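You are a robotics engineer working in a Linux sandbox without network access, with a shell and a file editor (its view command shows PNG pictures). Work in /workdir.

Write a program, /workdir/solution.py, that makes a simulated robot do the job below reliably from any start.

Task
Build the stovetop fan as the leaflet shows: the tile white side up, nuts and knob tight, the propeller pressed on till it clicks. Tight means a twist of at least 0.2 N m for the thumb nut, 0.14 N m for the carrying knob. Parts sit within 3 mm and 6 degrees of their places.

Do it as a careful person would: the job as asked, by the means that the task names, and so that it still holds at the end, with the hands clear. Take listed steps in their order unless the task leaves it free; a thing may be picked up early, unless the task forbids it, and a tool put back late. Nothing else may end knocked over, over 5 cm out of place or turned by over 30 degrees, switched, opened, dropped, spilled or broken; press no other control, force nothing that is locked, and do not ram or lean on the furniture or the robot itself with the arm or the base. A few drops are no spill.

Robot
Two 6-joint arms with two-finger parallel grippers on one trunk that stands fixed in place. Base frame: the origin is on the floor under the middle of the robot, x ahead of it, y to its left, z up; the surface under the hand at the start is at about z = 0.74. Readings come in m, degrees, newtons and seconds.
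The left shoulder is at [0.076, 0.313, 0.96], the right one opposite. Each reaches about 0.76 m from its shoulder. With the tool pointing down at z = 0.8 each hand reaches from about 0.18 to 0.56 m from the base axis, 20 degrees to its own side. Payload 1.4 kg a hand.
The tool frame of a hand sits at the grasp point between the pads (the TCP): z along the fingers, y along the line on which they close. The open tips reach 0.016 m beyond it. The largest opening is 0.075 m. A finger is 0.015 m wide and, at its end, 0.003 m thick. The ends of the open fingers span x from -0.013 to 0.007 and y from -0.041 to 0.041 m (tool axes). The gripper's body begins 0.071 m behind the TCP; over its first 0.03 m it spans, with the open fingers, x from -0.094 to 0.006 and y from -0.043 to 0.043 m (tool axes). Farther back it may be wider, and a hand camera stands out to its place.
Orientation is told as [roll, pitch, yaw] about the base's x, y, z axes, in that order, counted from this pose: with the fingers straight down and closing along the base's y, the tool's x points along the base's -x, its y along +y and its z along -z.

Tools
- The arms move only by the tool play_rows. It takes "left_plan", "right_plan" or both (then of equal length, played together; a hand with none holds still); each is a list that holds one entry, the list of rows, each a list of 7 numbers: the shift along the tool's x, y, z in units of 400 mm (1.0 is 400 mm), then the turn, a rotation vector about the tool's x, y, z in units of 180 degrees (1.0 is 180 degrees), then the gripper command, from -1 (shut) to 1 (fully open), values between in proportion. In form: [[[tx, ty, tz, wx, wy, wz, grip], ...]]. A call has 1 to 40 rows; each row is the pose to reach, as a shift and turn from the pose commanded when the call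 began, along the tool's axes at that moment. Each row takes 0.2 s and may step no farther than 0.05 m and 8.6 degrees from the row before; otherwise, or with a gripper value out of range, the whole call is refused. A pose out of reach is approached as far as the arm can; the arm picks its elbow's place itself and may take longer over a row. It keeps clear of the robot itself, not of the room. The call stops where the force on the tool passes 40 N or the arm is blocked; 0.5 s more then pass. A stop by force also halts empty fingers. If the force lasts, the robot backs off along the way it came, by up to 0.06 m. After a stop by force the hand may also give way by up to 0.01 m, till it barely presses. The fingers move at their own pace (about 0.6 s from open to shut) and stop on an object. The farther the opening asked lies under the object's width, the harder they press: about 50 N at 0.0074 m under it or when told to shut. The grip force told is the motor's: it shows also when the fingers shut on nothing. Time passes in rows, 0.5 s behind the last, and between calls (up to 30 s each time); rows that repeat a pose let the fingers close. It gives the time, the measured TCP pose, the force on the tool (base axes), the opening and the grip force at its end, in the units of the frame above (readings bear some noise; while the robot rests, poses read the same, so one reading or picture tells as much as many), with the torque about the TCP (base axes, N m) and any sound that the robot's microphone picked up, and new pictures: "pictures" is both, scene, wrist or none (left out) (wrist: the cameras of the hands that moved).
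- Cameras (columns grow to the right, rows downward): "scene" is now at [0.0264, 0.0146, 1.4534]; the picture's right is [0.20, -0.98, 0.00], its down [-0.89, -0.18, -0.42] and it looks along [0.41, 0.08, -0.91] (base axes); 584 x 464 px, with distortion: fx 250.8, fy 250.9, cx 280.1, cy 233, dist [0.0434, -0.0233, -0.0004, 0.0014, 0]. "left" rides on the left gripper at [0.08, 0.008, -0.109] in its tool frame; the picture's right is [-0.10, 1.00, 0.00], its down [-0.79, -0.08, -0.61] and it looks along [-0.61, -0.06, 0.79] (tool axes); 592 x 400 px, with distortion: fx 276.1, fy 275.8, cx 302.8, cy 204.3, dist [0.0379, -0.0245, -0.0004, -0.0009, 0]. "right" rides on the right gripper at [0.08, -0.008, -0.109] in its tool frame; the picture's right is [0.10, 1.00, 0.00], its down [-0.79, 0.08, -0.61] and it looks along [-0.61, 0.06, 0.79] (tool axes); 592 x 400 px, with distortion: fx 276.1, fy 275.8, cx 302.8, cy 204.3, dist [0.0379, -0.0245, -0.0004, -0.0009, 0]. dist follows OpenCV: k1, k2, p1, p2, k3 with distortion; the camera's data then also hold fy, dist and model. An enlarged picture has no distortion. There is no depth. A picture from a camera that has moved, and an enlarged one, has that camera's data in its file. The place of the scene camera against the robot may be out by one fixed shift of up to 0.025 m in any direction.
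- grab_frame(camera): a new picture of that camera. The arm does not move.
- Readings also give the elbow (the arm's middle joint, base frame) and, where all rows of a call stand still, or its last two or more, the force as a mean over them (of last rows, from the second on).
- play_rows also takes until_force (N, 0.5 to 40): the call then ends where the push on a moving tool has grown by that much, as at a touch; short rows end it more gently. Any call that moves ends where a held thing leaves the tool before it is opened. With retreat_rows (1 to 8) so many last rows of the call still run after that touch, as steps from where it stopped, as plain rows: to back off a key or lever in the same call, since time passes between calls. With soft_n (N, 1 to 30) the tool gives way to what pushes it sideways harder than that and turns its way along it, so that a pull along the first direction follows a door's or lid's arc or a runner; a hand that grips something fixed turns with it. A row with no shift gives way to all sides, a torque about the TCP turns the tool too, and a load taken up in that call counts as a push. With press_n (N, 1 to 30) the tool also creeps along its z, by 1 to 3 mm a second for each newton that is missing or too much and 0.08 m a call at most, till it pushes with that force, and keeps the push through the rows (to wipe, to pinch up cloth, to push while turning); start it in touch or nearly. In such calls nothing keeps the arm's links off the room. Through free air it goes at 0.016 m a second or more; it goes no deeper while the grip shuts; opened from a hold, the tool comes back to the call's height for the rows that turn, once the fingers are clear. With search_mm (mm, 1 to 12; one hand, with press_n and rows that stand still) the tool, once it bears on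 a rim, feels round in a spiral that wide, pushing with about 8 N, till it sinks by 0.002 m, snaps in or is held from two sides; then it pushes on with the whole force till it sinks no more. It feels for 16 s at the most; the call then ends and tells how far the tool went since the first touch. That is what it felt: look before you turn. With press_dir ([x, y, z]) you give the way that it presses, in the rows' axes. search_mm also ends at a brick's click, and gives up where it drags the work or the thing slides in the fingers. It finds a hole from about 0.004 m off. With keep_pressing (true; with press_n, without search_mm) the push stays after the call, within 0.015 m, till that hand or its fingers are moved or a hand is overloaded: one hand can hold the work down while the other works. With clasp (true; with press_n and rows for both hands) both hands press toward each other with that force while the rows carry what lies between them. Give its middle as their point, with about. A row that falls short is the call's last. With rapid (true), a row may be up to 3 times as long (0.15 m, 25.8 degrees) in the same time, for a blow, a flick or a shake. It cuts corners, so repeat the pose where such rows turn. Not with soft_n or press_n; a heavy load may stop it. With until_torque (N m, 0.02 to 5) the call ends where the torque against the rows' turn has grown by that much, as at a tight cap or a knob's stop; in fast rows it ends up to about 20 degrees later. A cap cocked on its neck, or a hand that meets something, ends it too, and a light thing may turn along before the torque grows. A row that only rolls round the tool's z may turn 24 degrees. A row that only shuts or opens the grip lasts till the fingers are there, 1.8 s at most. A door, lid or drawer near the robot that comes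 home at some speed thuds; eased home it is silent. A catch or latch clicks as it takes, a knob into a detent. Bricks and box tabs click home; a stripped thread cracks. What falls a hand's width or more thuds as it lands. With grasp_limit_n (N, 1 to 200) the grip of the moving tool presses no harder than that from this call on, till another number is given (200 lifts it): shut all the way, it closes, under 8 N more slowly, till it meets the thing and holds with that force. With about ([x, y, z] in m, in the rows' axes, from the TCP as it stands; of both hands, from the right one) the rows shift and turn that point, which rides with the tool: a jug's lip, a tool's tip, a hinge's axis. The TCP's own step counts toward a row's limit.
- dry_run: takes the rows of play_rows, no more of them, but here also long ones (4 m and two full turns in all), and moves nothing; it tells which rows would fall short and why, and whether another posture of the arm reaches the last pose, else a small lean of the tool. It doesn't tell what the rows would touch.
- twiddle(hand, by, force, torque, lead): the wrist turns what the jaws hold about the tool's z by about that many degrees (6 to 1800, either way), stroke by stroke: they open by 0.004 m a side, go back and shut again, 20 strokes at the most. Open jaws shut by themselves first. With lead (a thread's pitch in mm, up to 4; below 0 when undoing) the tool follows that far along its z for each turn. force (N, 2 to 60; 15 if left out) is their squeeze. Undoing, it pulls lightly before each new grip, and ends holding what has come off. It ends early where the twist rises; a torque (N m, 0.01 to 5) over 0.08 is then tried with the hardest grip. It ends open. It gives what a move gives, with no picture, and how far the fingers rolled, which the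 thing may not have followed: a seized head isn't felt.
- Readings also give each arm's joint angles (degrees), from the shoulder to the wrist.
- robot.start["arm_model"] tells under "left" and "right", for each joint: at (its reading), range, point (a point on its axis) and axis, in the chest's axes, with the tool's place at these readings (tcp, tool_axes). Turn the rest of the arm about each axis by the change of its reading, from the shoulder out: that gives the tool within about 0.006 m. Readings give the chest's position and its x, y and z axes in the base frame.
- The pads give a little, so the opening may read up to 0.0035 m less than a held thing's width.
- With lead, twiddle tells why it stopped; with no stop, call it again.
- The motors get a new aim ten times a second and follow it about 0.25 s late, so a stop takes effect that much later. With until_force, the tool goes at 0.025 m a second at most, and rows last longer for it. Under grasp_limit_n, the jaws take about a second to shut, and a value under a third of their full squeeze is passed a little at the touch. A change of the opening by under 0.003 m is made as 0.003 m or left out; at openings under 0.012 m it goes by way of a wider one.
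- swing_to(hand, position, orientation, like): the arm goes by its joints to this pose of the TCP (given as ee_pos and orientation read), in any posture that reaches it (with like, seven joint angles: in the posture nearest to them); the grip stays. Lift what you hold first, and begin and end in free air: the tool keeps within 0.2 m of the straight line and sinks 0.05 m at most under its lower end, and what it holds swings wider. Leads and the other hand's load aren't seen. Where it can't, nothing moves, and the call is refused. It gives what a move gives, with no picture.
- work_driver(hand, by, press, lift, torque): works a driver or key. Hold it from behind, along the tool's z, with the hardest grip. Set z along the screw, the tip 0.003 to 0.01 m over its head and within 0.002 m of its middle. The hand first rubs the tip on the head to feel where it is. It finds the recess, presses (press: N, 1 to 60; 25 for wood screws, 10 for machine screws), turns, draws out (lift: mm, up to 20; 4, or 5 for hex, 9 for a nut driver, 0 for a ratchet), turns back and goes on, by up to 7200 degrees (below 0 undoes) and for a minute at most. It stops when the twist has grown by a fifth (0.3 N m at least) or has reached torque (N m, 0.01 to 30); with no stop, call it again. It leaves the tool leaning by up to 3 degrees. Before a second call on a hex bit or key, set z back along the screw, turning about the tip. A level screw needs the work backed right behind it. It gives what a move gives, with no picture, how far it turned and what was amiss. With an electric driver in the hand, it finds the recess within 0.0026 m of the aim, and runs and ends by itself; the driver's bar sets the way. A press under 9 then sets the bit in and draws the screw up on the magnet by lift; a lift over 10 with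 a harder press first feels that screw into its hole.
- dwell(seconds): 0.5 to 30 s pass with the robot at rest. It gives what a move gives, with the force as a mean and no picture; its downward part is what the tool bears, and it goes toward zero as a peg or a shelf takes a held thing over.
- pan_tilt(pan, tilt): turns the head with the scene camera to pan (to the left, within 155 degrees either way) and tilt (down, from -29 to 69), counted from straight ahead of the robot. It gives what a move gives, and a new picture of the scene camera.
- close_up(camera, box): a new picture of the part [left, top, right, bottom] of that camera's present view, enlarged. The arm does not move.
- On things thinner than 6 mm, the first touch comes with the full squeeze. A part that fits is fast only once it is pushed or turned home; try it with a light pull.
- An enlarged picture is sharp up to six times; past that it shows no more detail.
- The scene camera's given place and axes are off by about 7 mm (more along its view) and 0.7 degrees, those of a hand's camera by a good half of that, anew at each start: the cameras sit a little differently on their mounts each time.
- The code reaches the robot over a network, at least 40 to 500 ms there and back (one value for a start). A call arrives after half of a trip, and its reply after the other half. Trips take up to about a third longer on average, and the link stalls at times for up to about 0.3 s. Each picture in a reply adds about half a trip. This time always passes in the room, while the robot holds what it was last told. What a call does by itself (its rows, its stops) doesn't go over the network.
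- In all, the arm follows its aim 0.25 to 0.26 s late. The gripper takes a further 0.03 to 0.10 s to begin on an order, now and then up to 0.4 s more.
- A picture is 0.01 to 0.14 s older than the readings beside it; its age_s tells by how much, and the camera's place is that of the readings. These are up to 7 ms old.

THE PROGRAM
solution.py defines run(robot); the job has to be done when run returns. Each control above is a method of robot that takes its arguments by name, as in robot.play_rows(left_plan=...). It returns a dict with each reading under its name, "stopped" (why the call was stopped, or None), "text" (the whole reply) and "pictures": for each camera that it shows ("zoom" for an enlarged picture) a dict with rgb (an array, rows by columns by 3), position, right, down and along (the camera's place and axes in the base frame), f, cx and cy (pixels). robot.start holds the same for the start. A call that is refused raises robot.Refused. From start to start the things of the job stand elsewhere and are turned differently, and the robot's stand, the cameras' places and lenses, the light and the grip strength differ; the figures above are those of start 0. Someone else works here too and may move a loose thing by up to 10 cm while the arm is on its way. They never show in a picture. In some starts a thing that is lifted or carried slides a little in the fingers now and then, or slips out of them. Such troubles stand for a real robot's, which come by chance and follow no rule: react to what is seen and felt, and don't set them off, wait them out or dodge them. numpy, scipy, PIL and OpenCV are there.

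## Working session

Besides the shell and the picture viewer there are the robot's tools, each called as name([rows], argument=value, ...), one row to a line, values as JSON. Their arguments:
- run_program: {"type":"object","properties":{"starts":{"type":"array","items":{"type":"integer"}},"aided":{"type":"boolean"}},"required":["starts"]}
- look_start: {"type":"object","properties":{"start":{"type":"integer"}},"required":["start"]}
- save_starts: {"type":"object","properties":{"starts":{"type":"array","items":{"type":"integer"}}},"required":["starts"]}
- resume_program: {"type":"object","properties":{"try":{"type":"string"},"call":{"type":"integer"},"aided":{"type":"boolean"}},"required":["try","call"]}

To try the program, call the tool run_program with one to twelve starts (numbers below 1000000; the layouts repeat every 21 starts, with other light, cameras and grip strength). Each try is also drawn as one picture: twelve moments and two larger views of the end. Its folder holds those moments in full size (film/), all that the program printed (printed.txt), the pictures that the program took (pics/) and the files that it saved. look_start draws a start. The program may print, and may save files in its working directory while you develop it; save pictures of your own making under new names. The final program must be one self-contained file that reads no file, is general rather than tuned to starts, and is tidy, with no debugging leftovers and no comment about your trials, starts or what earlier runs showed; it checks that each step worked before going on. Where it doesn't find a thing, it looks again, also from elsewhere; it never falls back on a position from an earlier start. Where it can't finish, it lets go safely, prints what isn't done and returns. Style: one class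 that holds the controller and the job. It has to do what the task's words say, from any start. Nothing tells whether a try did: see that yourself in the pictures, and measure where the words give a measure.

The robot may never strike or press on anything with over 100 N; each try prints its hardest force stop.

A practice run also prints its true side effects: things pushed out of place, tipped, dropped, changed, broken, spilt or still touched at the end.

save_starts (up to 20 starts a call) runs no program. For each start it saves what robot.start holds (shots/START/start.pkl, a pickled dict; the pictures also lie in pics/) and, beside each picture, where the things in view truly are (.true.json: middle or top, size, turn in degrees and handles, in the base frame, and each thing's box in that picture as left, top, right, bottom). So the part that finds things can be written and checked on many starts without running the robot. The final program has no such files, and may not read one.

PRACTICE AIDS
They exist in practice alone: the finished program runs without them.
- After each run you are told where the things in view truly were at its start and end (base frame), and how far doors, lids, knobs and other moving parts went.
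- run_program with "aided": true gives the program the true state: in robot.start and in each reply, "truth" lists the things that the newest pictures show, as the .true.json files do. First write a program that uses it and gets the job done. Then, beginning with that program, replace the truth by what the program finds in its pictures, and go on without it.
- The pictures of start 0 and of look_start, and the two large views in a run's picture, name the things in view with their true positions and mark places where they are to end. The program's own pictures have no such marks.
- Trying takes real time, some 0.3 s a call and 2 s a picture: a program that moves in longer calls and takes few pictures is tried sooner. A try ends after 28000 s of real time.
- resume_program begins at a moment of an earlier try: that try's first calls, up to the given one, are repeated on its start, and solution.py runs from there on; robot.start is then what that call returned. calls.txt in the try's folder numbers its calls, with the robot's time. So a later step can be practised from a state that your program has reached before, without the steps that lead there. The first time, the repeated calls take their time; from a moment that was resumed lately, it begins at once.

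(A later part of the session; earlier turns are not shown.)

```bash
cd /workdir; cat src/a_geometry.py src/b_shapes.py src/c_parts.py
```

```text
"""Builds the stovetop fan. Lengths are in mm, angles in degrees, poses are 4 x 4 matrices."""
import functools
import itertools
from collections import namedtuple
from types import SimpleNamespace

import cv2
import numpy as np
from scipy.optimize import least_squares
from scipy.spatial import ConvexHull
from scipy.spatial.distance import cdist
from scipy.spatial.transform import Rotation

TABLE = 740.0
X, Y, Z = np.eye(3)


# ---------------------------------------------------------------- poses

def shift(x=0.0, y=0.0, z=0.0):
    pose = np.eye(4)
    pose[:3, 3] = x, y, z
    return pose


def turn(axis, degrees):
    return from_twist(np.r_[0, 0, 0, np.asarray(axis, float) * degrees])


def from_twist(twist):
    """The pose that a shift and a rotation vector stand for."""
    pose = shift(*twist[:3])
    pose[:3, :3] = cv2.Rodrigues(np.radians(twist[3:]))[0]
    return pose


def to_twist(pose):
    return np.r_[pose[:3, 3], Rotation.from_matrix(pose[:3, :3]).as_rotvec(degrees=True)]


def inv(pose):
    return np.linalg.inv(pose)


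def apply(pose, points):
    return np.asarray(points, float) @ pose[:3, :3].T + pose[:3, 3]


def unit(vectors):
    vectors = np.asarray(vectors, float)
    return vectors / (np.linalg.norm(vectors, axis=-1, keepdims=True) + 1e-12)


def wrap(degrees, period=360.0):
    return (degrees + period / 2) % period - period / 2


def heading(vector):
    return float(np.degrees(np.arctan2(vector[1], vector[0])))


def angle_between(a, b):
    return float(np.degrees(np.arccos(np.clip(unit(a) @ unit(b), -1, 1))))


def align(a, b):
    """The smallest rotation that takes direction a to direction b."""
    return turn(unit(np.cross(a, b)), angle_between(a, b))


def standing(x, y, yaw, z=TABLE):
    return shift(x, y, z) @ turn(Z, yaw)


def upright(pose, z=None):
    """The pose without its tilt."""
    return standing(*pose[:2, 3], heading(pose[:3, 0]), pose[2, 3] if z is None else z)


def blend(a, b, share):
    """The pose that lies the given share of the way from a to b."""
    return a @ from_twist(to_twist(inv(a) @ b) * share)
# ---------------------------------------------------------------- shapes
# A shape holds convex solids (as planes, for what hides what) and points on its edges. Each edge
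# point has a tangent, the normals of its two faces, a weight, the share of that weight which is
# left when both faces show, and a colour cue: the weights on log R, G and B whose sum is greater
# inside the outline than outside.

ANY, DARK, LIGHT, WARM = (0, 0, 0), (-.3, -.4, -.3), (1, -.3, -.3), (1, -.5, -.5)
EDGE_FIELDS = ("point", "tangent", "face1", "face2", "crease", "weight", "cue")


def circle(radius, x=0.0, y=0.0):
    angles = np.radians(np.arange(0, 360, 4))
    return np.c_[x + radius * np.cos(angles), y + radius * np.sin(angles)]


def rectangle(x0, x1, y0, y1):
    return np.array([[x0, y0], [x1, y0], [x1, y1], [x0, y1]], float)


def rounded(corners, radius):
    """A convex counter-clockwise outline with its corners rounded off."""
    corners, points = np.asarray(corners, float), []
    for before, corner, after in zip(np.roll(corners, 1, 0), corners, np.roll(corners, -1, 0)):
        a, b = unit(corner - before), unit(after - corner)
        bend = np.radians(wrap(heading(b) - heading(a)))
        centre = corner - a * radius * np.tan(bend / 2) + radius * np.array([-a[1], a[0]])
        angles = np.radians(heading(a) - 90) + np.linspace(0, bend, 7)
        points += list(centre + radius * np.c_[np.cos(angles), np.sin(angles)])
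    return np.array(points)


def edge_points(point, tangent, face1, face2, weight, cue, crease=.4):
    count = len(point)
    values = (point, tangent, face1, face2, crease, weight, cue)
    widths = (3, 3, 3, 3, 0, 0, 3)
    shape = {name: np.broadcast_to(np.asarray(value, float), (count, 3) if width else (count,))
             for name, value, width in zip(EDGE_FIELDS, values, widths)}
    return dict(shape, solids=[])


NOTHING = edge_points(np.zeros((0, 3)), X, X, X, 0, ANY)


def outline_sides(outline):
    sides = np.roll(outline, -1, 0) - outline
    along = np.c_[unit(sides), np.zeros(len(sides))]
    return np.linalg.norm(sides, axis=1), along, np.cross(along, Z)


def rim(outline, z, step, weight=1.0, cue=ANY, up=1, hole=False, crease=.4):
    """The edge where an outline's wall meets a flat face that looks up or down."""
    lengths, along, outward = outline_sides(outline)
    ends = np.cumsum(lengths)
    count = max(6, int(ends[-1] / step + .37))
    way = (np.arange(count) + .5) * ends[-1] / count
    k = np.searchsorted(ends, way)
    point = np.c_[outline[k], np.full(count, z)] + along[k] * (way - ends[k] + lengths[k])[:, None]
    return edge_points(point, along[k], up * Z, outward[k] * (-1 if hole else 1), weight, cue, crease)


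def solid(outline, z0, z1):
    """A convex prism that hides things but has no edges to look for."""
    coarse = outline[::max(1, len(outline) // 14)]
    outward = outline_sides(coarse)[2]
    planes = np.c_[outward, -np.sum(outward[:, :2] * coarse, 1)]
    return dict(NOTHING, solids=[np.r_[planes, [[0, 0, 1, -z1], [0, 0, -1, z0]]]])


def prism(outline, z0, z1, step, top=1.0, bottom=1.0, sides=1.0, cue=ANY):
    """A convex prism; top, bottom and sides tell how much these edges count."""
    parts = [solid(outline, z0, z1)]
    if top:
        parts.append(rim(outline, z1, step, top, cue))
    if bottom:
        parts.append(rim(outline, z0, step, bottom, cue, up=-1))
    if sides:
        outward = outline_sides(outline)[2]
        count = max(1, int((z1 - z0) / step + .37))
        heights = z0 + (np.arange(count) + .5) * (z1 - z0) / count
        k = np.repeat(np.arange(len(outline)), count)
        face1, face2 = outward[k - 1], outward[k]
        parts.append(edge_points(np.c_[outline[k], np.tile(heights, len(outline))], Z, face1, face2,
                                 sides, cue, crease=.4 * (np.sum(face1 * face2, 1) < .85)))
    return union(*parts)


def lathe(profile, step, cue):
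    """A turned shape from its profile: radius, height, and how much that edge counts as an outline and
    as a crease. The profile runs from the underside outward and up."""
    profile, ring = np.array(profile, float), circle(1)
    out = np.c_[ring, np.zeros(len(ring))]
    slopes = unit(np.diff(np.r_[[[0, profile[0, 1]]], profile[:, :2], [[0, profile[-1, 1]]]], axis=0))
    faces = [out * up - Z * outward for outward, up in slopes]
    parts = []
    for (radius, z, weight, crease), below, above in zip(profile, faces, faces[1:]):
        k = np.linspace(0, len(ring), min(len(ring), int(6.3 * radius / step)), endpoint=False).astype(int)
        if weight:
            parts.append(edge_points(out[k] * radius + Z * z, np.cross(Z, out[k]), below[k], above[k], weight, cue, crease))
    for a, b in zip(profile, profile[1:]):
        if abs(a[0] - b[0]) < .01:
            parts.append(prism(circle(a[0]), a[1], b[1], step, 0, 0, min(a[2], b[2]), cue))
        elif b[1] - a[1] > .3:
            parts.append(hull(np.r_[out[::6] * a[0] + Z * a[1], out[::6] * b[0] + Z * b[1]]))
    return union(*parts)


def hull(corners):
    """The convex solid round some corners."""
    return dict(NOTHING, solids=[np.unique(ConvexHull(corners).equations.round(6), axis=0)])


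def rounded_box(halves, radius, step, cue):
    parts = []
    for k in range(3):
        a, b, c = np.roll(halves, -k)
        edges = prism(rounded(rectangle(-a, a, -b, b), radius), radius - c, c - radius, step, 0, 0, cue=cue)
        parts.append(moved(edges, turn(unit([1, 1, 1]), 120 * k)))
    return union(*parts)


def union(*shapes):
    merged = {name: np.concatenate([shape[name] for shape in shapes]) for name in EDGE_FIELDS}
    return dict(merged, solids=[planes for shape in shapes for planes in shape["solids"]])


def moved(shape, pose):
    turned = {name: shape[name] @ pose[:3, :3].T for name in ("tangent", "face1", "face2")}
    return dict(shape, **turned, point=apply(pose, shape["point"]),
                solids=[planes @ inv(pose) for planes in shape["solids"]])


def hidden(points, eye, solids, margin):
    """Which points lie behind one of the solids, each grown by the margin."""
    result = np.zeros(len(points), bool)
    for planes in solids:
        start = points @ planes[:, :3].T + planes[:, 3] - margin
        rate = (eye - points) @ planes[:, :3].T
        crossing = -start / np.where(np.abs(rate) < 1e-9, 1e-9, rate)
        enter = np.where(rate < 0, crossing, 0).max(1)
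        leave = np.where(rate >= 0, crossing, 1).min(1)
        result |= np.maximum(enter, 0) < np.minimum(leave, 1)
    return result
# ---------------------------------------------------------------- the parts
# Each part's origin is on its underside; the front of the fan is -y.

def square(half):
    return rectangle(-half, half, -half, half)


def foot_shape():
    base = rounded([(64.9, 49.8), (-64.9, 49.8), (-64.9, -30.2), (-40, -86.9), (40, -86.9), (64.9, -30.2)], 13.7)
    ring = union(rim(circle(23.1), 7.7, 2, .6, up=-1), rim(circle(23.1), 11.9, 2, .6, crease=1),
                 rim(circle(20.5), 12.6, 2, .6, hole=True, crease=1))
    return union(prism(base, 0, 7.3, 3, cue=DARK), solid(rectangle(-24, 24, -15, 15), 8, 66),
                 solid(rectangle(-38, 38, -15, 15), 8, 16), solid(rectangle(-36, 36, -15, 15), 56, 66),
                 prism(rectangle(-74.7, 74.7, -25.6, 25.6), 66.3, 73.4, 2.5, cue=DARK),
                 *[prism(circle(3, x), 73.4, 102, 1.5, top=0, bottom=0, cue=LIGHT) for x in (-60, 60)],
                 rim(square(23.7), 76, 3, .3), rim(square(23.7), 73.4, 3, .3, up=-1), rim(square(20.7), 76, 3, .3, hole=True),
                 moved(ring, shift(y=-58)))


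def block_shape():
    fins = [rim(rectangle(x - 1.2, x + 1.2, -25.9, 25.9), 87.7, 3, .5) for x in np.linspace(-22.7, 22.7, 7)]
    lips = [prism(rectangle(x - 3.8, x + 3.8, -32.7, -29.8), 39.5, 67.6, 2, bottom=0, cue=DARK) for x in (-19.4, 19.4)]
    walls = [solid(rectangle(x - 2, x + 2, -29.9, -25.9), 39.5, 65.6) for x in (-21.4, 21.4)]
    return union(prism(rectangle(-75, 75, -26, 26), 0, 6.4, 2.5, bottom=.3, sides=.3),
                 *[rim(circle(3.5, x), 6.4, 1.2, hole=True) for x in (-60, 60)],
                 prism(rectangle(-23.9, 23.9, -25.9, 25.9), 6.4, 87.4, 3, top=0, bottom=0, sides=.4), *fins,
                 prism(rectangle(-23.8, 23.8, -9, 9), 87.7, 91.4, 2, bottom=0, sides=0),
                 prism(circle(2.9), 91.4, 100, 1.5, top=0, bottom=0, sides=.4), *lips, *walls,
                 prism(rectangle(-23.4, 23.4, -32.6, -25.9), 36, 39.5, 2, cue=DARK))


def pocket_evidence(block, pose, picture, blockers):
    """Above zero if the picture shows the block's pocket where this pose has it, below zero if it does not."""
    pose = fit_pose(block, pose, [picture], leeway([3, 3, 3, 1, 1, 2]), blockers, 1.5)[0]
    edges = visible_edges(block, pose, picture, blockers)
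    edges["offset"], edges["merit"] = edge_candidates(picture, edges, 4)
    trust = match_edges(edges, edges["pixel"], np.hypot(.6, .15 * edges["scale"]))[1]
    telling = (edges["point"][:, 1] < -26.5) & (np.abs(block["tangent"][edges["index"], 2]) < .5)
    return (trust - .37) @ (edges["weight"] * telling)


def motor_shape():
    shaft = union(prism(circle(1.9), 29, 42.7, 1, top=.3, bottom=0, sides=.3), rim(circle(5), 29, 1, .5))
    return union(prism(rectangle(-18.9, 18.9, -3, 0), .5, 29.5, 1.2, top=.6, bottom=0, sides=.15),
                 moved(rounded_box([14.8, 12, 15], 2.5, 1.2, WARM), shift(0, -15, 15)),
                 moved(shaft, shift(z=15) @ turn(X, 90)))


def propeller_shape():
    side = np.c_[[10, 25, 40, 52, 64, 74, 78, 79.2], [5.5, 10.8, 16.5, 19.2, 17.9, 15.5, 10.1, 5]]
    blade = prism(np.r_[side * [1, -1], side[::-1]], -.5, .5, 3, sides=0, cue=WARM)
    blade = moved(dict(blade, crease=0 * blade["crease"]), shift(z=7.4) @ turn(X, 17.6))
    return union(*[moved(blade, turn(Z, angle)) for angle in (0, 90, 180, 270)],
                 prism(circle(10.4), 0, 25.5, 1, top=0, bottom=.3, cue=DARK),
                 rim(circle(10.4), 25.5, 1, cue=DARK, crease=0), rim(circle(6.5), 29.3, 1, .5, cue=DARK, crease=0))


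def kind(shape, colour, spread, size, middle, period, width, grip, floor, azimuths=range(0, 360, 15), pad=(0, 0, 11),
         slack=(2.5, 4), widest=None, weight=0):
    """A kind of part. It shows as a patch of that colour and size round its middle, and looks the
    same after a turn by its period (0: any turn). It is that wide where it is gripped (or widest,
    if the fingers meet a flange), with the tool's point pad at its point grip, the finger tips above
    its floor, from one of the azimuths. It counts as seated if it is shifted and tilted by less
    than the slack."""
    gripped = np.linalg.norm(shape["point"][:, :2] - grip[:2], axis=1) < width / 2 + 1
    return SimpleNamespace(shape=shape, colour=colour, spread=spread, size=size, middle=np.array(middle, float),
                           period=period, width=width, grip=grip, floor=floor, azimuths=azimuths, pad=np.array(pad),
                           slack=slack, keyed=len(azimuths) <= 4, opening=min(75, width + 30),
                           widest=widest or width, weight=weight, top=shape["point"][gripped, 2].max(),
                           rest=np.eye(4), onto=None)


WHITE, BRASS = (.29, -.03, .5), (.52, .6, -.05)
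KINDS = {
    "foot": kind(foot_shape(), (.33, -.04, -.85), (.15, .12, .3), 110, (0, -8, 40), 360,
                 51.4, (0, 0, 70), 50, (0, 180), (-4, 0, 3), weight=5.5),
    "propeller": kind(propeller_shape(), BRASS, (.15, .2, .45), 150, (0, 0, 8), 90, 20.8, (0, 0, 21), 13),
    "block": kind(block_shape(), (.36, .07, .05), (.15, .15, .3), 100, (0, 0, 35), 360,
                  49.8, (0, 0, 79), 70, (0, 90, 180, 270), (-2, 0, 7), weight=3),
    "motor": kind(motor_shape(), (1.07, .08, -.5), (.25, .15, .4), 34, (0, -14, 20), 360,
                  30, (0, -18, 15), 4, (90,), (0, 0, 10), widest=38),
    "tile": kind(union(prism(square(20.1), 9.5, 10.2, 1.5, bottom=0, sides=0, cue=LIGHT),
                       prism(square(19.8), 0.3, 6.6, 1.5, top=0, cue=WARM), solid(square(19), 6, 9.5)),
                 WHITE, (.15, .12, .25), 40, (0, 0, 9), 90, 40, (0, 0, 7), 4.5, (0, 90, 180, 270), slack=(1.6, 2.5)),
    "thermometer": kind(union(lathe([(18.5, 0, .7, 0), (19, 1, 1, .5), (19, 12.7, 1, .7), (17.6, 14.25, 1, .7)], 1.5, WARM),
                              rim(circle(16.3), 14.5, 1.2, 1.5, cue=LIGHT, crease=.7)),
                        WHITE, (.18, .18, .25), 34, (0, 0, 14), 0, 38, (0, 0, 9), 3.7),
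    "knob": kind(union(prism(circle(9), 0, 13.5, 1, top=0, cue=WARM), prism(circle(14.9), 13.5, 25.1, 1, cue=WARM)),
                 (.5, .25, .15), (.13, .13, .3), 32, (0, 0, 21), 0, 30, (0, 0, 18), 12, slack=(2.8, 9)),
    "spacer": kind(union(prism(circle(10.95), .3, 9.5, .9, cue=WARM), rim(circle(3.45), 9.5, .9, hole=True)),
                   (.78, .43, -.2), (.13, .15, .3), 22, (0, 0, 7), 0, 22, (0, 0, 7), 2),
    "nut": kind(union(prism(circle(13.35), 4, 12.9, 1, cue=WARM), rim(circle(3.1), 14, .7, hole=True),
                      prism(circle(7.5), 0, 4, 1, top=0, cue=WARM), rim(circle(3.1), 0, .7, hole=True, up=-1)),
                BRASS, (.2, .27, .45), 27, (0, 0, 11), 0, 26.7, (0, 0, 8), 3, range(0, 360, 10), slack=(2.8, 9)),
}


def tipped(upright_kind, rest, onto=None, period=360, colour=None):
    """A kind of part as it lies after a fall, turned by rest. Tipped by a quarter turn toward its x,
    it comes to lie as the kind onto, or else upright."""
    base = upright_kind
    rest = shift(*-apply(rest, base.grip)[:2], -apply(rest, base.shape["point"])[:, 2].min()) @ rest
    shape = moved(base.shape, rest)
    middle = shape["point"].mean(0) * [period == 360, period == 360, 1.3]
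    fallen = kind(shape, colour or base.colour, base.spread, base.size, middle, period, base.width,
                  apply(rest, base.grip) + 2 * (-X if period == 360 else Z), 2.5, (0, 180) if period == 360 else base.azimuths, base.pad,
                  widest=base.widest, weight=base.weight)
    fallen.rest, fallen.onto = rest, onto or base
    return fallen


def ways_to_lie(name):
    """A part upright, and as it may lie after a fall."""
    base, back = KINDS[name], turn(Y, -90)
    if name == "block":
        return [base, *[tipped(base, back @ turn(Z, yaw)) for yaw in (90, -90)]]
    if name == "motor":
        flat = tipped(base, back @ turn(Z, 90))
        return [base, flat, tipped(base, turn(Y, -100) @ turn(Z, 90) @ flat.rest, flat)]
    if name in ("foot", "propeller"):
        return [base]
    on_edge = tipped(base, back)
    return [base, on_edge] + [tipped(base, back @ back, on_edge, base.period)] * (name != "spacer")


LYING = {name: ways_to_lie(name) for name in KINDS}
Way = namedtuple("Way", "side azimuth tilt")    # a way to grip a part


def grasp(kind, way):
    """The tool's pose in a part's frame when it grips the part."""
    pose = shift(*kind.grip) @ pointing(way.azimuth, way.tilt) @ shift(*-kind.pad)
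    return shift(z=max(0, kind.floor - apply(pose, [[7, 0, 16], [-4.3, 0, 16]])[:, 2].min())) @ pose


def centred(in_hand, hold):
    """A part's pose in the hand once the pads have drawn it to their middle and square to them."""
    return from_twist(to_twist(in_hand @ hold) * [1, 0, 1, 0, 1, 0]) @ inv(hold)


def backed(tool):
    """The pose from which the tool comes to a grip."""
    return shift(z=20) @ tool @ shift(z=-20)


def is_seated(kind, error, travel=0):
    """Whether a part that is this far off its seat sits in it; it may be higher or lower by the travel."""
    (x, y, z), (shifted, tilted) = error[:3, 3], kind.slack
    return np.linalg.norm([x, y, max(0, abs(z) - travel)]) < shifted and angle_between(error[:3, 2], Z) < tilted
```

```bash
cd /workdir; cat src/d_vision.py src/e_arms.py src/f_gripper.py
```

```text
# ---------------------------------------------------------------- seeing

def camera_pose(raw):
    pose = shift(*np.asarray(raw["position"]) * 1000)
    pose[:3, :3] = Rotation.from_matrix(np.array([raw["right"], raw["down"], raw["along"]], float).T).as_matrix()
    return pose


def make_picture(raw):
    """A picture without distortion, with its camera's pose."""
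    rgb, f = np.ascontiguousarray(raw["rgb"]), raw["f"]
    if "dist" in raw:
        lens = np.array([[f, 0, raw["cx"]], [0, raw["fy"], raw["cy"]], [0, 0, 1]])
        ideal = np.array([[f, 0, raw["cx"]], [0, f, raw["cy"]], [0, 0, 1]])
        maps = cv2.initUndistortRectifyMap(lens, np.asarray(raw["dist"], float), None, ideal,
                                           rgb.shape[1::-1], cv2.CV_32FC1)
        rgb = cv2.remap(rgb, *maps, cv2.INTER_CUBIC, borderMode=cv2.BORDER_REPLICATE)
    return {"image": cv2.GaussianBlur(rgb.astype(np.float32), (0, 0), .8), "pose": camera_pose(raw), "f": f,
            "centre": np.array([raw["cx"], raw["cy"]]), "size": np.array(rgb.shape[1::-1])}


def project(picture, points):
    local = apply(inv(picture["pose"]), points)
    depth = np.maximum(local[..., 2], 1.0)
    return picture["centre"] + picture["f"] * local[..., :2] / depth[..., None], depth


def sight_line(picture, pixel):
    local = np.r_[(np.asarray(pixel) - picture["centre"]) / picture["f"], 1]
    return unit(picture["pose"][:3, :3] @ local)


def visible_edges(shape, pose, picture, blockers=()):
    """The shape's edge points that the picture should show, with their outward image normals."""
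    eye = apply(inv(pose), picture["pose"][:3, 3])
    view = unit(eye - shape["point"])
    facing1, facing2 = np.sum(view * shape["face1"], 1), np.sum(view * shape["face2"], 1)
    outline = (facing1 > 0) != (facing2 > 0)
    k = np.flatnonzero(outline | ((facing1 > 0) & (shape["crease"] > 0)))
    world = apply(pose, shape["point"][k])
    pixel, depth = project(picture, world)
    keep = (depth > 20) & np.all((pixel > 3) & (pixel < picture["size"] - 4), 1)
    keep[keep] = ~hidden(shape["point"][k[keep]], eye, shape["solids"], -.2)
    keep[keep] = ~hidden(world[keep], picture["pose"][:3, 3], blockers, 1.0)
    k, world, pixel, depth = k[keep], world[keep], pixel[keep], depth[keep]
    along = project(picture, world + .1 * shape["tangent"][k] @ pose[:3, :3].T)[0] - pixel
    normal = unit(along[:, ::-1] * [1, -1])
    out = np.where(outline[k, None], shape["face1"][k] + shape["face2"][k], shape["face2"][k])
    outward = project(picture, world + .1 * out @ pose[:3, :3].T)[0] - pixel
    normal *= np.where(np.sum(normal * outward, 1) < 0, -1, 1)[:, None]
    foreshortening = np.minimum(1, np.linalg.norm(along, axis=1) * depth / (.1 * picture["f"]))
    weight = shape["weight"][k] * foreshortening * np.where(outline[k], 1, shape["crease"][k])
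    return {"index": k, "point": shape["point"][k], "pixel": pixel, "normal": normal,
            "scale": picture["f"] / depth, "weight": weight, "outline": outline[k],
            "cue": shape["cue"][k] * outline[k, None]}


def edge_candidates(picture, edges, reach):
    """The strongest colour steps within reach (pixels) across each edge point: offsets and merits."""
    offsets = np.arange(-int(reach) - 2, int(reach) + 3, dtype=float)
    normal, profile = edges["normal"], 0
    for aside in (-3, -1.5, 0, 1.5, 3):
        spots = (edges["pixel"] + aside * normal[:, ::-1] * [1, -1])[:, None] + offsets[:, None] * normal[:, None]
        profile = profile + cv2.remap(picture["image"], spots.astype(np.float32), None, cv2.INTER_LINEAR,
                                      borderMode=cv2.BORDER_REPLICATE) / 5
    step = np.linalg.norm(profile[:, 2:] - profile[:, :-2], axis=2)
    logs = np.log(profile + 12)
    against = np.einsum("nkc,nc->nk", logs[:, 2:] - logs[:, :-2], edges["cue"])[:, 1:-1] > .004
    left, middle, right = step[:, :-2], step[:, 1:-1], step[:, 2:]
    contrast = middle / (profile[:, 2:-2].mean(2) + 40)
    merit = contrast ** 2 / (contrast ** 2 + .07 ** 2) * (1 + np.minimum(contrast, 1)) / 2
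    merit *= (middle >= left) & (middle > right) & ~against
    where = offsets[2:-2] + np.clip(.5 * (right - left) / np.maximum(2 * middle - left - right, 1e-6), -.5, .5)
    best = np.argsort(-merit, 1)[:, :4]
    return np.take_along_axis(where, best, 1), np.take_along_axis(merit, best, 1)


def match_edges(edges, pixel, spread):
    """How far across each edge its likely candidate lies, and how sure that is."""
    gaps = edges["offset"] - np.sum((pixel - edges["pixel"]) * edges["normal"], 1)[:, None]
    odds = edges["merit"] ** 1.5 * np.exp(-.5 * (gaps / spread[:, None]) ** 2)
    total = odds.sum(1)
    return np.sum(odds * gaps, 1) / (total + 1e-12), total / (total + .06)


def edge_jacobian(picture, pose, edges):
    """How the edge points move across their edges (pixels) with a twist of the pose."""
    to_camera = inv(picture["pose"]) @ pose
    local = apply(to_camera, edges["point"])
    normal = edges["normal"]
    pull = np.c_[normal, -np.sum(normal * local[:, :2], 1) / local[:, 2]] * (picture["f"] / local[:, 2:])
    pull = pull @ to_camera[:3, :3]
    return np.c_[pull, np.cross(edges["point"], pull) * np.pi / 180]


def leeway(spreads, frame=np.eye(4)):
    """The stiffness that holds a fit at its expected pose: the spreads tell how far a frame that
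    rides on the shape may shift and turn along its own axes."""
    axes = frame[:3, :3].T
    lever = axes @ np.cross(np.eye(3), frame[:3, 3]).T * np.pi / 180
    scaled = np.block([[axes, lever], [np.zeros((3, 3)), axes]]) / np.asarray(spreads, float)[:, None]
    return scaled.T @ scaled


def fit_pose(shape, pose, pictures, stiffness, blockers=(), reach=3.0, expected=None):
    """Draws the shape's edges onto those in the pictures. Gives the pose and the share of edges found."""
    expected = pose if expected is None else expected
    quality = 0.0
    for spread in (reach / 2, reach / 4, reach / 8, 0, 0):
        seen = []
        for picture in pictures:
            edges = visible_edges(shape, pose, picture, blockers)
            if len(edges["index"]) >= 6:
                edges["spread"] = np.hypot(.6, max(spread, .15) * edges["scale"])
                edges["offset"], edges["merit"] = edge_candidates(picture, edges, 2 + 2.2 * edges["spread"].max())
                seen.append((picture, edges))
        if not seen:
            return pose, 0.0
        for _ in range(4):
            matrix, vector = stiffness.copy(), stiffness @ to_twist(inv(pose) @ expected)
            found = total = 0.0
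            for picture, edges in seen:
                gap, trust = match_edges(edges, project(picture, apply(pose, edges["point"]))[0], edges["spread"])
                jacobian = edge_jacobian(picture, pose, edges)
                weight = .4 * trust * edges["weight"] / edges["spread"] ** 2
                matrix += jacobian.T @ (jacobian * weight[:, None])
                vector += jacobian.T @ (gap * weight)
                found += trust @ edges["weight"]
                total += edges["weight"].sum()
            pose = pose @ from_twist(np.linalg.solve(matrix, vector))
            quality = found / (total + 3)
    return pose, quality


def slide_scores(shape, pose, picture, blockers, reach):
    """How well the shape's edges meet the picture's for shifts across the view of up to reach."""
    edges = visible_edges(shape, pose, picture, blockers)
    if len(edges["index"]) < 6:
        return []
    keep = np.unique(np.linspace(0, len(edges["index"]) - 1, 160).astype(int))
    edges = {name: value[keep] for name, value in edges.items()}
    scale = np.median(edges["scale"])
    stride = int(np.clip(round(reach * scale / 14), 2, 6))
    if ("slopes", stride) not in picture:
        logs = np.log(cv2.GaussianBlur(picture["image"], (0, 0), .55 * stride) + 25) * stride ** .7
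        picture["slopes", stride] = np.stack([np.gradient(logs, axis=1), np.gradient(logs, axis=0)], 2)
    count = int(reach * scale / stride) + 1
    line = np.arange(-count, count + 1) * stride
    spots = np.rint(edges["pixel"]).astype(int)
    columns = np.clip(spots[:, 0, None, None] + line[None, None, :], 0, picture["size"][0] - 1)
    rows = np.clip(spots[:, 1, None, None] + line[None, :, None], 0, picture["size"][1] - 1)
    slopes = picture["slopes", stride][rows, columns]
    normal = edges["normal"].astype(np.float32)[:, None, None, :, None]
    across = (slopes * normal).sum(3)
    along = (slopes * normal[:, :, :, ::-1] * np.float32([[1], [-1]])).sum(3)
    strength = np.maximum(0, np.linalg.norm(across, axis=3) - 1.5 * np.linalg.norm(along, axis=3))
    strength *= np.einsum("nrcj,nj->nrc", across, edges["cue"]) < .003
    scores = np.tensordot(edges["weight"], strength / (strength + .05), 1) / (edges["weight"].sum() + 3)
    peaks = np.argwhere(scores >= cv2.dilate(scores, np.ones((3, 3))))
    peaks = sorted(peaks, key=lambda peak: -scores[tuple(peak)])[:3]
    axes = picture["pose"][:3, :2]
    return [(scores[r, c], shift(*axes @ line[[c, r]] / scale) @ pose) for r, c in peaks]


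def search_pose(shape, guesses, pictures, stiffness, blockers=(), reach=10.0, tries=4, level=None):
    """Finds the shape near one of the guessed poses: gives its pose and the share of edges found.
    With a level, the shape is expected at that height."""
    starts = [start for guess in guesses for start in slide_scores(shape, guess, pictures[0], blockers, reach)]
    starts.sort(key=lambda start: -start[0])
    fits = []
    for _, pose in starts[:tries]:
        if level is not None:
            ray = pose[:3, 3] - pictures[0]["pose"][:3, 3]
            pose = shift(*ray * (level - pose[2, 3]) / min(ray[2], -1)) @ pose
        fits.append(fit_pose(shape, pose, pictures, stiffness, blockers))
    return max(fits, key=lambda fit: fit[1], default=(guesses[0], 0.0))


# ---------------------------------------------------------------- the table seen from above

MAP_CORNER = np.array([880, 640])
MAP_POINTS = np.dstack([*(MAP_CORNER[:, None, None] - np.mgrid[:680, :1280]), np.full((680, 1280), TABLE + 10)])


def table_map(pictures):
    """The pictures as one map, a pixel a millimetre, of red over green, green over blue and
    brightness, each counted from the table's colour."""
    colours = np.zeros(MAP_POINTS.shape, np.float32)
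    for picture in pictures:
        pixels = project(picture, MAP_POINTS)[0].astype(np.float32)
        inside = np.all((pixels > 1) & (pixels < picture["size"] - 2), 2)
        colours[inside] = cv2.remap(picture["image"], pixels, None, cv2.INTER_LINEAR)[inside]
    logs = np.log(colours + 10)
    logs -= np.median(logs[200:, 200:-200][colours[200:, 200:-200].any(2)], 0)
    return np.dstack([logs[..., 0] - logs[..., 1], logs[..., 1] - logs[..., 2], logs[..., 1]])


def largest_patch(mask):
    """The convex outline, in pixels, of a mask's largest patch."""
    outlines = cv2.findContours(mask.astype(np.uint8), cv2.RETR_EXTERNAL, cv2.CHAIN_APPROX_SIMPLE)[0]
    return cv2.convexHull(max(outlines, key=cv2.contourArea))[:, 0] if outlines else np.zeros((1, 2), np.int32)


def colour_spots(chart, allowed, colour, spread, size, count):
    """The points of the map round which a patch of that size best shows the colour."""
    likeness = np.exp(-.5 * np.sum(((chart - colour) / spread) ** 2, 2)) * allowed * (chart[..., 0] > .12)
    score = cv2.GaussianBlur(likeness.astype(np.float32), (0, 0), size / 3)
    spots = []
    for _ in range(count):
        row, column = np.unravel_index(np.argmax(score), score.shape)
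        if score[row, column] > .04:
            spots.append((MAP_POINTS[row, column], score[row, column]))
        cv2.circle(score, (int(column), int(row)), int(size), 0, -1)
    return spots


def map_pixels(points, eye):
    """Where points show on the map that is made from pictures taken at the eye."""
    rays = points - eye
    flat = eye[:2] + rays[:, :2] * ((TABLE + 10 - eye[2]) / rays[:, 2:])
    return np.rint(MAP_CORNER - flat)[:, ::-1].astype(np.int32)
# ---------------------------------------------------------------- the arms

SIDES = {"left": 1, "right": -1}
LOWEST = np.array([-145, -85, 5, -84, 6, -112])
HIGHEST = np.array([170, 115, 170, 84, 174, 112])
SCATTER = np.array([.09, .3, .13, .13, .09, .1])    # how far from the intended angle each joint stops
STIFFNESS = np.radians([80, 80, 80, 10, 10, 10])    # N m for each degree that a joint is short of its command
DOWN = turn(Y, 180)
OPEN = 75.0


def shoulder(side):
    return np.array([60, 300 * SIDES[side], 960.0])


def links(side, q):
    """The poses of upper arm, forearm, wrist, hand and tool at these joint angles."""
    sign = SIDES[side]
    upper = shift(*shoulder(side)) @ turn(Z, -sign * q[0]) @ shift(20) @ turn(Y, q[1])
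    fore = upper @ shift(z=264) @ turn(Y, q[2] - 90)
    wrist = fore @ shift(245, 0, 60) @ turn(Y, q[3])
    hand = wrist @ shift(74) @ turn(Z, sign * (q[4] - 90))
    return upper, fore, wrist, hand, hand @ turn(X, -sign * q[5]) @ turn(Y, 90) @ shift(44, 0, 166.3)


def forward(side, q):
    return links(side, q)[-1]


def inverse(side, tool):
    """The joint angles for a pose of the tool; a pose too far away gives a straight elbow."""
    sign = SIDES[side]
    hand = apply(tool, [-44, 0, -166.3]) - shoulder(side)
    axes = turn(Z, -heading(hand)) @ tool
    pitch = heading([axes[0, 2], -axes[2, 2]])
    swing = np.degrees(np.arcsin(np.clip(axes[1, 2], -1, 1)))
    roll = heading((turn(Z, -swing) @ turn(Y, -pitch) @ axes)[1:3, 1])
    out = np.hypot(*hand[:2]) - 20 - 74 * np.cos(np.radians(pitch))
    up = hand[2] + 74 * np.sin(np.radians(pitch))
    upper, fore = 264, np.hypot(245, 60)
    bend = np.arccos(np.clip((out ** 2 + up ** 2 - upper ** 2 - fore ** 2) / (2 * upper * fore), -1, 1))
    lean = heading([up, out]) - heading([upper + fore * np.cos(bend), fore * np.sin(bend)])
    elbow = np.degrees(bend) + heading([245, 60])
    return np.array([-sign * heading(hand), lean, elbow, pitch - lean - elbow + 90, 90 + sign * swing, -sign * roll])


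def joint_margin(q):
    """How many degrees the joints are from their limits; for the elbow, 2 mm of reach count as a degree."""
    reach = 258 * (np.cos(np.radians(5.1)) - np.cos(np.radians(q[2] - 13.8) / 2))
    return min(np.min(q - LOWEST), np.min(HIGHEST - q), q[2] - 24, reach)


def play(q):
    """How far each joint trails its command, by friction; the wrist's grows with the weight on it."""
    return np.array([.43, 1.45, .9, .72 + .65 * abs(np.sin(np.radians(q[1:4].sum()))), .78, .82])


def within_limits(q):
    return np.clip(q, np.maximum(LOWEST, [-180, -180, 18, -180, 0, -180]), HIGHEST)


def pointing(azimuth, tilt, lean=0.0):
    """A tool that points down, tilted toward the azimuth, with its camera on the other side."""
    return turn(Z, azimuth) @ turn(Y, -tilt) @ turn(X, lean) @ DOWN


def read_pose(reply, side):
    pose = shift(*np.asarray(reply[side + "_ee_pos"]) * 1000)
    pose[:3, :3] = Rotation.from_euler("xyz", reply[side + "_orientation"], degrees=True).as_matrix()
    return pose @ DOWN


def jacobian(side, q, point):
    """How a point of the tool shifts and turns along the tool's axes for a degree of each joint."""
    back = inv(forward(side, q) @ shift(*point))
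    return np.array([to_twist(back @ forward(side, q + step / 10) @ shift(*point)) * 10 for step in np.eye(6)]).T
# ---------------------------------------------------------------- the gripper

FINGER = np.array([[16, -4.3, 2.8], [-11.2, -28.7, 7.6], [-30, -45.6, 15.4], [-40, -60, 19.7],
                   [-47, -90, 22.5], [-58, -90, 25]])    # along the tool's z: the far edge's x, the thickness
FLAT = 7.0    # the x of the fingers' flat side, which faces the camera
TIP = np.array([FLAT, 0, 16])
BODY = np.array([[-44, 0, -115, 54], [-44, 0, -160, 46], [30, 0, -125, 18], [55, 0, -122, 18], [85, 0, -115, 24],
                 *[[x, y, -80, 12] for x in (-88, -66, -44, -22, 0) for y in (-37, -12, 12, 37)]], float)


def both_fingers(shape, opening):
    one = moved(shape, shift(y=opening / 2))
    return union(one, moved(one, np.diag([1.0, -1, 1, 1])))


def finger_outline(opening):
    """The edges of the fingers that the hand's own camera sees."""
    def line(a, b, face1, face2, count, weight=1):
        return edge_points(np.linspace(a, b, count + 2)[1:-1], unit(np.subtract(b, a)), face1, face2, weight, DARK)

    tip, heel = (FLAT, 0, 16), (-4.3, 0, 16)
    outer = [(FLAT, 2.8, 16), (FLAT, 7.6, -11.2), (FLAT, 21.7, -45)]
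    inner = [heel, (-18.4, .1, 0), (-45.6, 2, -30)]
    return both_fingers(union(line(tip, outer[0], X, Z, 3, 4), line(tip, heel, -Y, Z, 5),
                              *[line(a, b, X, Y, 18) for a, b in zip(outer, outer[1:])],
                              *[line(a, b, -Y, -X, 16) for a, b in zip(inner, inner[1:])]), opening)


FINGER_SOLIDS = union(*[hull([(x, y, z) for z, far, thick in FINGER[k:k + 2] for x in (far, FLAT) for y in (0, thick)])
                        for k in range(len(FINGER) - 1)])


def gripper_shape(opening):
    return union(both_fingers(FINGER_SOLIDS, opening), solid(rectangle(-94, 6, -43, 43), -200, -71),
                 solid(rectangle(6, 100, -20, 20), -135, -112))


def finger_points():
    points = []
    for z in np.linspace(16, -58, 12):
        far, thick = (np.interp(-z, -FINGER[:, 0], FINGER[:, k]) for k in (1, 2))
        points += [(x, y, z, 0) for x in np.linspace(far, FLAT, int((FLAT - far) / 12) + 2) for y in (0, thick)]
    return np.array(points)


FINGER_POINTS = finger_points()


def gripper_balls(opening):
    """Balls (x, y, z, radius) that stand for the gripper where room is checked."""
    finger = FINGER_POINTS + [0, opening / 2, 0, 0]
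    return np.r_[finger, finger * [1, -1, 1, 1], BODY]


def part_balls(shape, pose):
    points = apply(pose, shape["point"][::max(1, len(shape["point"]) // 150)])
    return np.c_[points, np.zeros(len(points))]


def arm_balls(side, q, tool_balls):
    """The balls of the forearm, the wrist and the tool in the base frame."""
    _, fore, wrist, hand, tool = links(side, q)
    centres = [*apply(fore, [[x, 0, 60] for x in (90, 140, 190)]), wrist[:3, 3], hand[:3, 3]]
    return np.r_[np.c_[centres, np.full(5, 45)], np.c_[apply(tool, tool_balls[:, :3]), tool_balls[:, 3]]]


def pack(solids):
    """The solids' planes in one array, with the row at which each solid begins."""
    return np.concatenate(solids), np.cumsum([0] + [len(planes) for planes in solids[:-1]])


def clearance(balls, packed):
    planes, starts = packed
    distances = np.maximum.reduceat(planes[:, :3] @ balls[:, :3].T + planes[:, 3:], starts)
    return float(np.min(distances - balls[:, 3]))


def gap(balls, others):
    return float(np.min(cdist(balls[:, :3], others[:, :3]) - balls[:, 3:] - others[:, 3]))


TABLE_TOP = np.array([[0, 0, 1, -TABLE]])
TRUNK = union(solid(rectangle(-90, 176, -460, 460), TABLE, 864), solid(circle(25, -40), TABLE, 1600),
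              *[solid(circle(55, *shoulder(side)[:2]), TABLE, 990) for side in SIDES])


def leaflet_solids(outline):
    """The room that the leaflet takes, from its outline on the map: it leans back from its near edge."""
    corners = [(x + back, y, TABLE + up) for x, y in outline for back, up in ((0, 0), (50, 350))]
    return hull(np.array(corners))["solids"]


def steepest(kind, most):
    """The tilt, up to the most, at which the gripper's camera or body is about to meet the table."""
    balls = gripper_balls(kind.opening)
    for tilt in np.linspace(most, most / 2, 16):
        if np.min(apply(grasp(kind, Way(None, 0, tilt)), balls[:, :3])[:, 2] - balls[:, 3]) > 1.9:
            break
    return tilt


def tipping_ways(kind):
    """The grips from which a fallen part can be tipped over toward where the tool points."""
    return [Way(side, toward + 180 * (tilt < 0), tilt) for tilt in (steepest(kind, 50), steepest(kind, -42))
            for side in SIDES for toward in (kind.azimuths if kind.period < 360 else [0])]
```

```bash
cd /workdir; cat src/k_motion.py
```

```text
SEEN = .45    # the share of a part's edges that must be found
SITE = standing(345, 20, -45)    # the fan is built here, facing the right arm
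ABEAM = standing(345, 20, 5)    # and turned between the arms for the propeller
SPOTS = np.array([(x, y) for x in range(260, 541, 40) for y in range(-480, 481, 40)
                  if 270 < np.hypot(x - 60, abs(y) - 300) < 545], float)    # where parts may be put down
DOUBTS = np.r_[np.tile([1.5, 1.5, 1.5, 2.5, 2.5, 4], 2), 15, 15, 15, .5, .5, .5]
FAN_ROOM = moved(union(solid(rectangle(-85, 85, -97, 60), 0, 115), solid(square(45), 0, 210)), SITE)["solids"]
THREAD, PITCH = 6.0, 1.0    # how far over its seat a nut or the knob meets the thread, and how far a turn takes it
SWEEP_STEP = 5
RESISTING = .21    # N m: above the twist that the wrist reads on a free thread
PRESS = 12.0    # N: what keeps the fan from turning on the table
TILTS = (0, 10, 20, 30, 35, 40, 45, 50, 55, 60, 70)


def descent(sweep):
    """How far one stroke along these poses takes a part down its thread."""
    return SWEEP_STEP * (len(sweep) - 1) / 360 * PITCH


class Setback(Exception):
    """A move or a look did not work out."""


class FanBuilder:
    """Holds the controller and the job."""

    def __init__(self, robot):
        self.robot = robot
        self.random = np.random.default_rng(0)
        self.arms = {side: SimpleNamespace(side=side, offsets=np.zeros(6), opening=OPEN, load=None, looks=1,
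                                           sag=np.zeros(6), moves=np.full(6, 2), strain=np.zeros(6)) for side in SIDES}
        self.front, self.rear = self.arms["right"], self.arms["left"]
        self.note(robot.start)
        self.cameras = {name: make_picture(raw) for name, raw in robot.start["pictures"].items()}
        for side, arm in self.arms.items():
            arm.aim = arm.q
            arm.mount = arm.told_mount = inv(arm.read) @ self.cameras[side]["pose"]
        self.head_error, self.head_doubt = np.eye(4), 20
        self.head = SimpleNamespace(side="scene")
        self.views, self.places, self.seats, self.viewers, self.fallen = [], [], {}, [], set()
        self.parts = [SimpleNamespace(name=name, kind=kind, shape=kind.shape, pose=None, hand=None, fitted=False,
                                      height=THREAD, twist=0)
                      for name, kind in KINDS.items() for _ in range(2 if name in ("spacer", "nut") else 1)]
        self.foot, _, self.block, *_ = self.parts
        self.clutter, self.ground = [np.array([[0, 0, 1, -TABLE - 120]])], None

    # ------------------------------------------------------------ moving

    def call(self, tool, **arguments):
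        reply = getattr(self.robot, tool)(**arguments)
        self.note(reply)
        return reply

    def note(self, reply):
        for side, arm in self.arms.items():
            if side + "_ee_pos" in reply:
                arm.read = read_pose(reply, side)
                arm.q = inverse(side, arm.read)
                arm.width = reply[side + "_width"] * 1000
                arm.force, arm.torque = np.array(reply[side + "_ft_force"]), np.array(reply[side + "_wrist_torque"])

    def tool(self, arm, q=None):
        """Where the tool truly is at these joint readings."""
        q = arm.q if q is None else q
        return forward(arm.side, q + arm.offsets)

    def joints(self, arm, pose):
        """The joint readings at which the tool is truly at this pose."""
        return inverse(arm.side, pose) - arm.offsets

    def rows(self, arm, aims, openings):
        back = inv(forward(arm.side, arm.aim))
        return [[*map(float, to_twist(back @ forward(arm.side, aim)) / np.repeat([400, 180], 3)), opening / OPEN * 2 - 1]
                for aim, opening in zip(aims, openings)]

    def send(self, arm, aims, openings=None, **options):
        """Commands these joint angles, one set a row. Gives the reason if the arm was stopped."""
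        openings = [arm.opening] * len(aims) if openings is None else openings
        for k in range(0, len(aims), 40):
            plan = {arm.side + "_plan": [self.rows(arm, aims[k:k + 40], openings[k:k + 40])]}
            reply = self.call("play_rows", **plan, **options)
            arm.aim, arm.opening = aims[k:k + 40][-1], openings[k:k + 40][-1]
            if any("out of reach" in name for name in reply):
                self.anchor(arm)
                return "out of reach"
            if reply["stopped"]:
                arm.aim = arm.q
                return reply["stopped"]
        return None

    def insist(self, arm, aims, openings=None):
        reason = self.send(arm, aims, openings)
        if reason:
            raise Setback(f"the {arm.side} arm was stopped: {reason}")

    def give(self, arm, q, point):
        """By how many degrees the joints give way to a newton along each of the base's axes at a point of the tool."""
        shifts = self.tool(arm, q)[:3, :3] @ jacobian(arm.side, q + arm.offsets, point)[:3]
        return np.degrees(shifts.T) / 1000 / STIFFNESS[:, None]

    def allowance(self, arm, q):
        """How far beyond q the joints must aim, for their sag, their load and the push that they are to give."""
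        part = arm.load
        if part is None or not part.kind.weight:
            return arm.strain - arm.sag
        return arm.strain - arm.sag + self.give(arm, q, apply(part.in_hand, part.kind.middle)) @ Z * part.kind.weight

    def lead(self, arm, path, pace, last=None, aim=None):
        """The aims that take the joints along a path in spite of their friction and sag."""
        def steps(a, b, share):
            twist = to_twist(inv(forward(arm.side, a)) @ forward(arm.side, b))
            size = max(np.linalg.norm(twist[:3]) / 40, np.linalg.norm(twist[3:]) / 7, np.abs(b - a).max() / 6)
            return int(size / share) + 1

        last, aims = (arm.q, [arm.aim]) if last is None else (last, [aim])
        for q in path:
            ahead = play(q) * np.sign(q - last) * (np.abs(q - last) > .02) + self.allowance(arm, q)
            for aim in within_limits(np.linspace(last, q, steps(last, q, pace) + 1)[1:] + ahead):
                aims += list(np.linspace(aims[-1], aim, steps(aims[-1], aim, 1) + 1)[1:])
            last = q
        return aims[1:]

    def follow(self, arm, path, pace=.7, free=True):
        """Moves along a path of joint angles. What a move in free air ends off tells the sag."""
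        start, before, aims = arm.q, [arm.q, *path][-2], self.lead(arm, path, pace)
        self.insist(arm, aims + [aims[-1]] * 2 + [within_limits(path[-1] + self.allowance(arm, path[-1]))])
        if free and joint_margin(path[-1]) > 2 and path[-1][2] > 55:
            telling = (np.abs(path[-1] - before) > .2) | (np.abs(path[-1] - start) < .02)
            arm.moves = np.minimum(arm.moves, 1 if np.abs(path[-1] - start).max() > 25 else 2) + telling
            arm.sag = np.clip(arm.sag + (arm.q - path[-1]) * telling / np.maximum(arm.moves, 1), -3.5, 3.5)

    def line(self, arm, start, goal):
        twist = to_twist(inv(start) @ goal)
        count = int(max(np.linalg.norm(twist[:3]) / 15, np.linalg.norm(twist[3:]) / 8)) + 1
        return [self.joints(arm, blend(start, goal, (k + 1) / count)) for k in range(count)]

    def slide(self, arm, goal, pace=.4, free=True):
        """Moves the tool along a straight line."""
        self.follow(arm, self.line(arm, self.tool(arm), goal), pace, free)

    def nudge(self, arm, goal, point, weights, free=True, movable=1):
        """A small correction with those joints that do more good than their scatter does harm. The
        weights tell how much shifts and turns at that point of the tool matter, in the base's axes."""
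        now = self.tool(arm) @ shift(*point)
        axes = weights @ np.kron(np.eye(2), now[:3, :3])
        error = axes @ to_twist(inv(now) @ goal @ shift(*point))
        effect = axes @ jacobian(arm.side, arm.q + arm.offsets, point) * movable
        choices = []
        for used in list(map(np.array, itertools.product((False, True), repeat=6)))[1:]:
            step = np.linalg.lstsq(effect * used, error, rcond=None)[0] * used
            choices.append((np.sum((error - effect @ step) ** 2) + np.sum((effect * used * SCATTER) ** 2), step))
        self.follow(arm, [arm.q + min(choices, key=lambda choice: choice[0])[1]], .4, free)

    def bear(self, arm, force, point):
        """From its next move on, the arm aims beyond its path so as to push with that force at a point of its tool."""
        arm.strain = self.give(arm, arm.q, point) @ force

    def grip(self, arm, opening):
        self.send(arm, [arm.aim], [opening])

    def ease(self, arm):
        """Takes the strain off the arm."""
        arm.strain = np.zeros(6)
        self.send(arm, self.lead(arm, [arm.q], 1))

    def let_go(self, arm, opening):
        self.ease(arm)
        self.grip(arm, opening)

    def obstacles(self, without=(), margin=0, more=()):
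        """The table and, grown by the margin, what stands on it."""
        solids = [*TRUNK["solids"], *self.clutter, *more]
        for part in self.parts:
            if part.pose is not None and part.hand is None and not any(part is other for other in without):
                solids += [planes @ inv(part.pose) for planes in part.shape["solids"]]
        return pack([TABLE_TOP] + [planes - [0, 0, 0, margin] for planes in solids])

    def other(self, arm):
        return self.rear if arm is self.front else self.front

    def balls(self, arm):
        balls = gripper_balls(max(arm.width, arm.opening))
        return balls if arm.load is None else np.r_[balls, part_balls(arm.load.shape, arm.load.in_hand)]

    def room(self, arm):
        """A function that tells how much room the arm would have at given joint angles."""
        other, balls, obstacles = self.other(arm), self.balls(arm), self.obstacles()
        others = arm_balls(other.side, other.q + other.offsets, self.balls(other))

        def room_at(q):
            placed = arm_balls(arm.side, q + arm.offsets, balls)
            return min(clearance(placed, obstacles), gap(placed, others) - 45)

        return room_at

    def route(self, arm, start, goal):
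        """Joint angles by way of which the arm gets from start to goal without touching anything."""
        room = self.room(arm)
        ends = [(end, room(end) - 2) for end in (start, goal)]

        def is_free(path, spare):
            for a, b in zip(path, path[1:]):
                for q in np.linspace(a, b, int(np.abs(b - a).max() / 2.5) + 2):
                    if room(q) < min(spare, *(least + spare / 50 * np.abs(q - end).max() for end, least in ends)):
                        return False
            return True

        for attempt in range(400):
            vias = []
            for end in (start, goal):
                up, back = self.random.random(2) * min(250, 6 * attempt) * (.3 if attempt % 3 == 2 else 1)
                tool = forward(arm.side, end)
                inward = unit((shoulder(arm.side) - tool[:3, 3]) * [1, 1, 0])
                aside = self.random.normal(0, np.clip(attempt - 30, 0, 50), 3)
                vias.append(within_limits(inverse(arm.side, shift(*Z * up + inward * back / 2 + aside) @ tool)))
            if attempt > 60 and attempt % 2:
                vias.insert(1, within_limits(np.mean(vias, 0) + self.random.normal(0, 20, 6)))
            if is_free([start, *vias, goal], np.interp(attempt, (80, 300), (22, 3))):
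                return [*vias, goal] if attempt else [goal]
        raise Setback(f"the {arm.side} arm finds no free way")

    def travel(self, arm, goal):
        self.follow(arm, self.route(arm, arm.q, self.joints(arm, goal)), .5 if arm.load else .8)

    def anchor(self, arm):
        """In free air: commands the present pose anew, so that the command is known again."""
        pose = forward(arm.side, arm.q)
        orientation = Rotation.from_matrix((pose @ DOWN)[:3, :3]).as_euler("xyz", degrees=True)
        arm.aim = arm.q
        try:
            self.call("swing_to", hand=arm.side, position=list(pose[:3, 3] / 1000), orientation=list(orientation))
        except self.robot.Refused:
            pass

    def park(self, arm):
        sign = SIDES[arm.side]
        goal = shift(170, 490 * sign, 950) @ pointing(60 * sign, 10)
        if np.abs(self.joints(arm, goal) - arm.q).max() > 8:
            self.travel(arm, goal)
```

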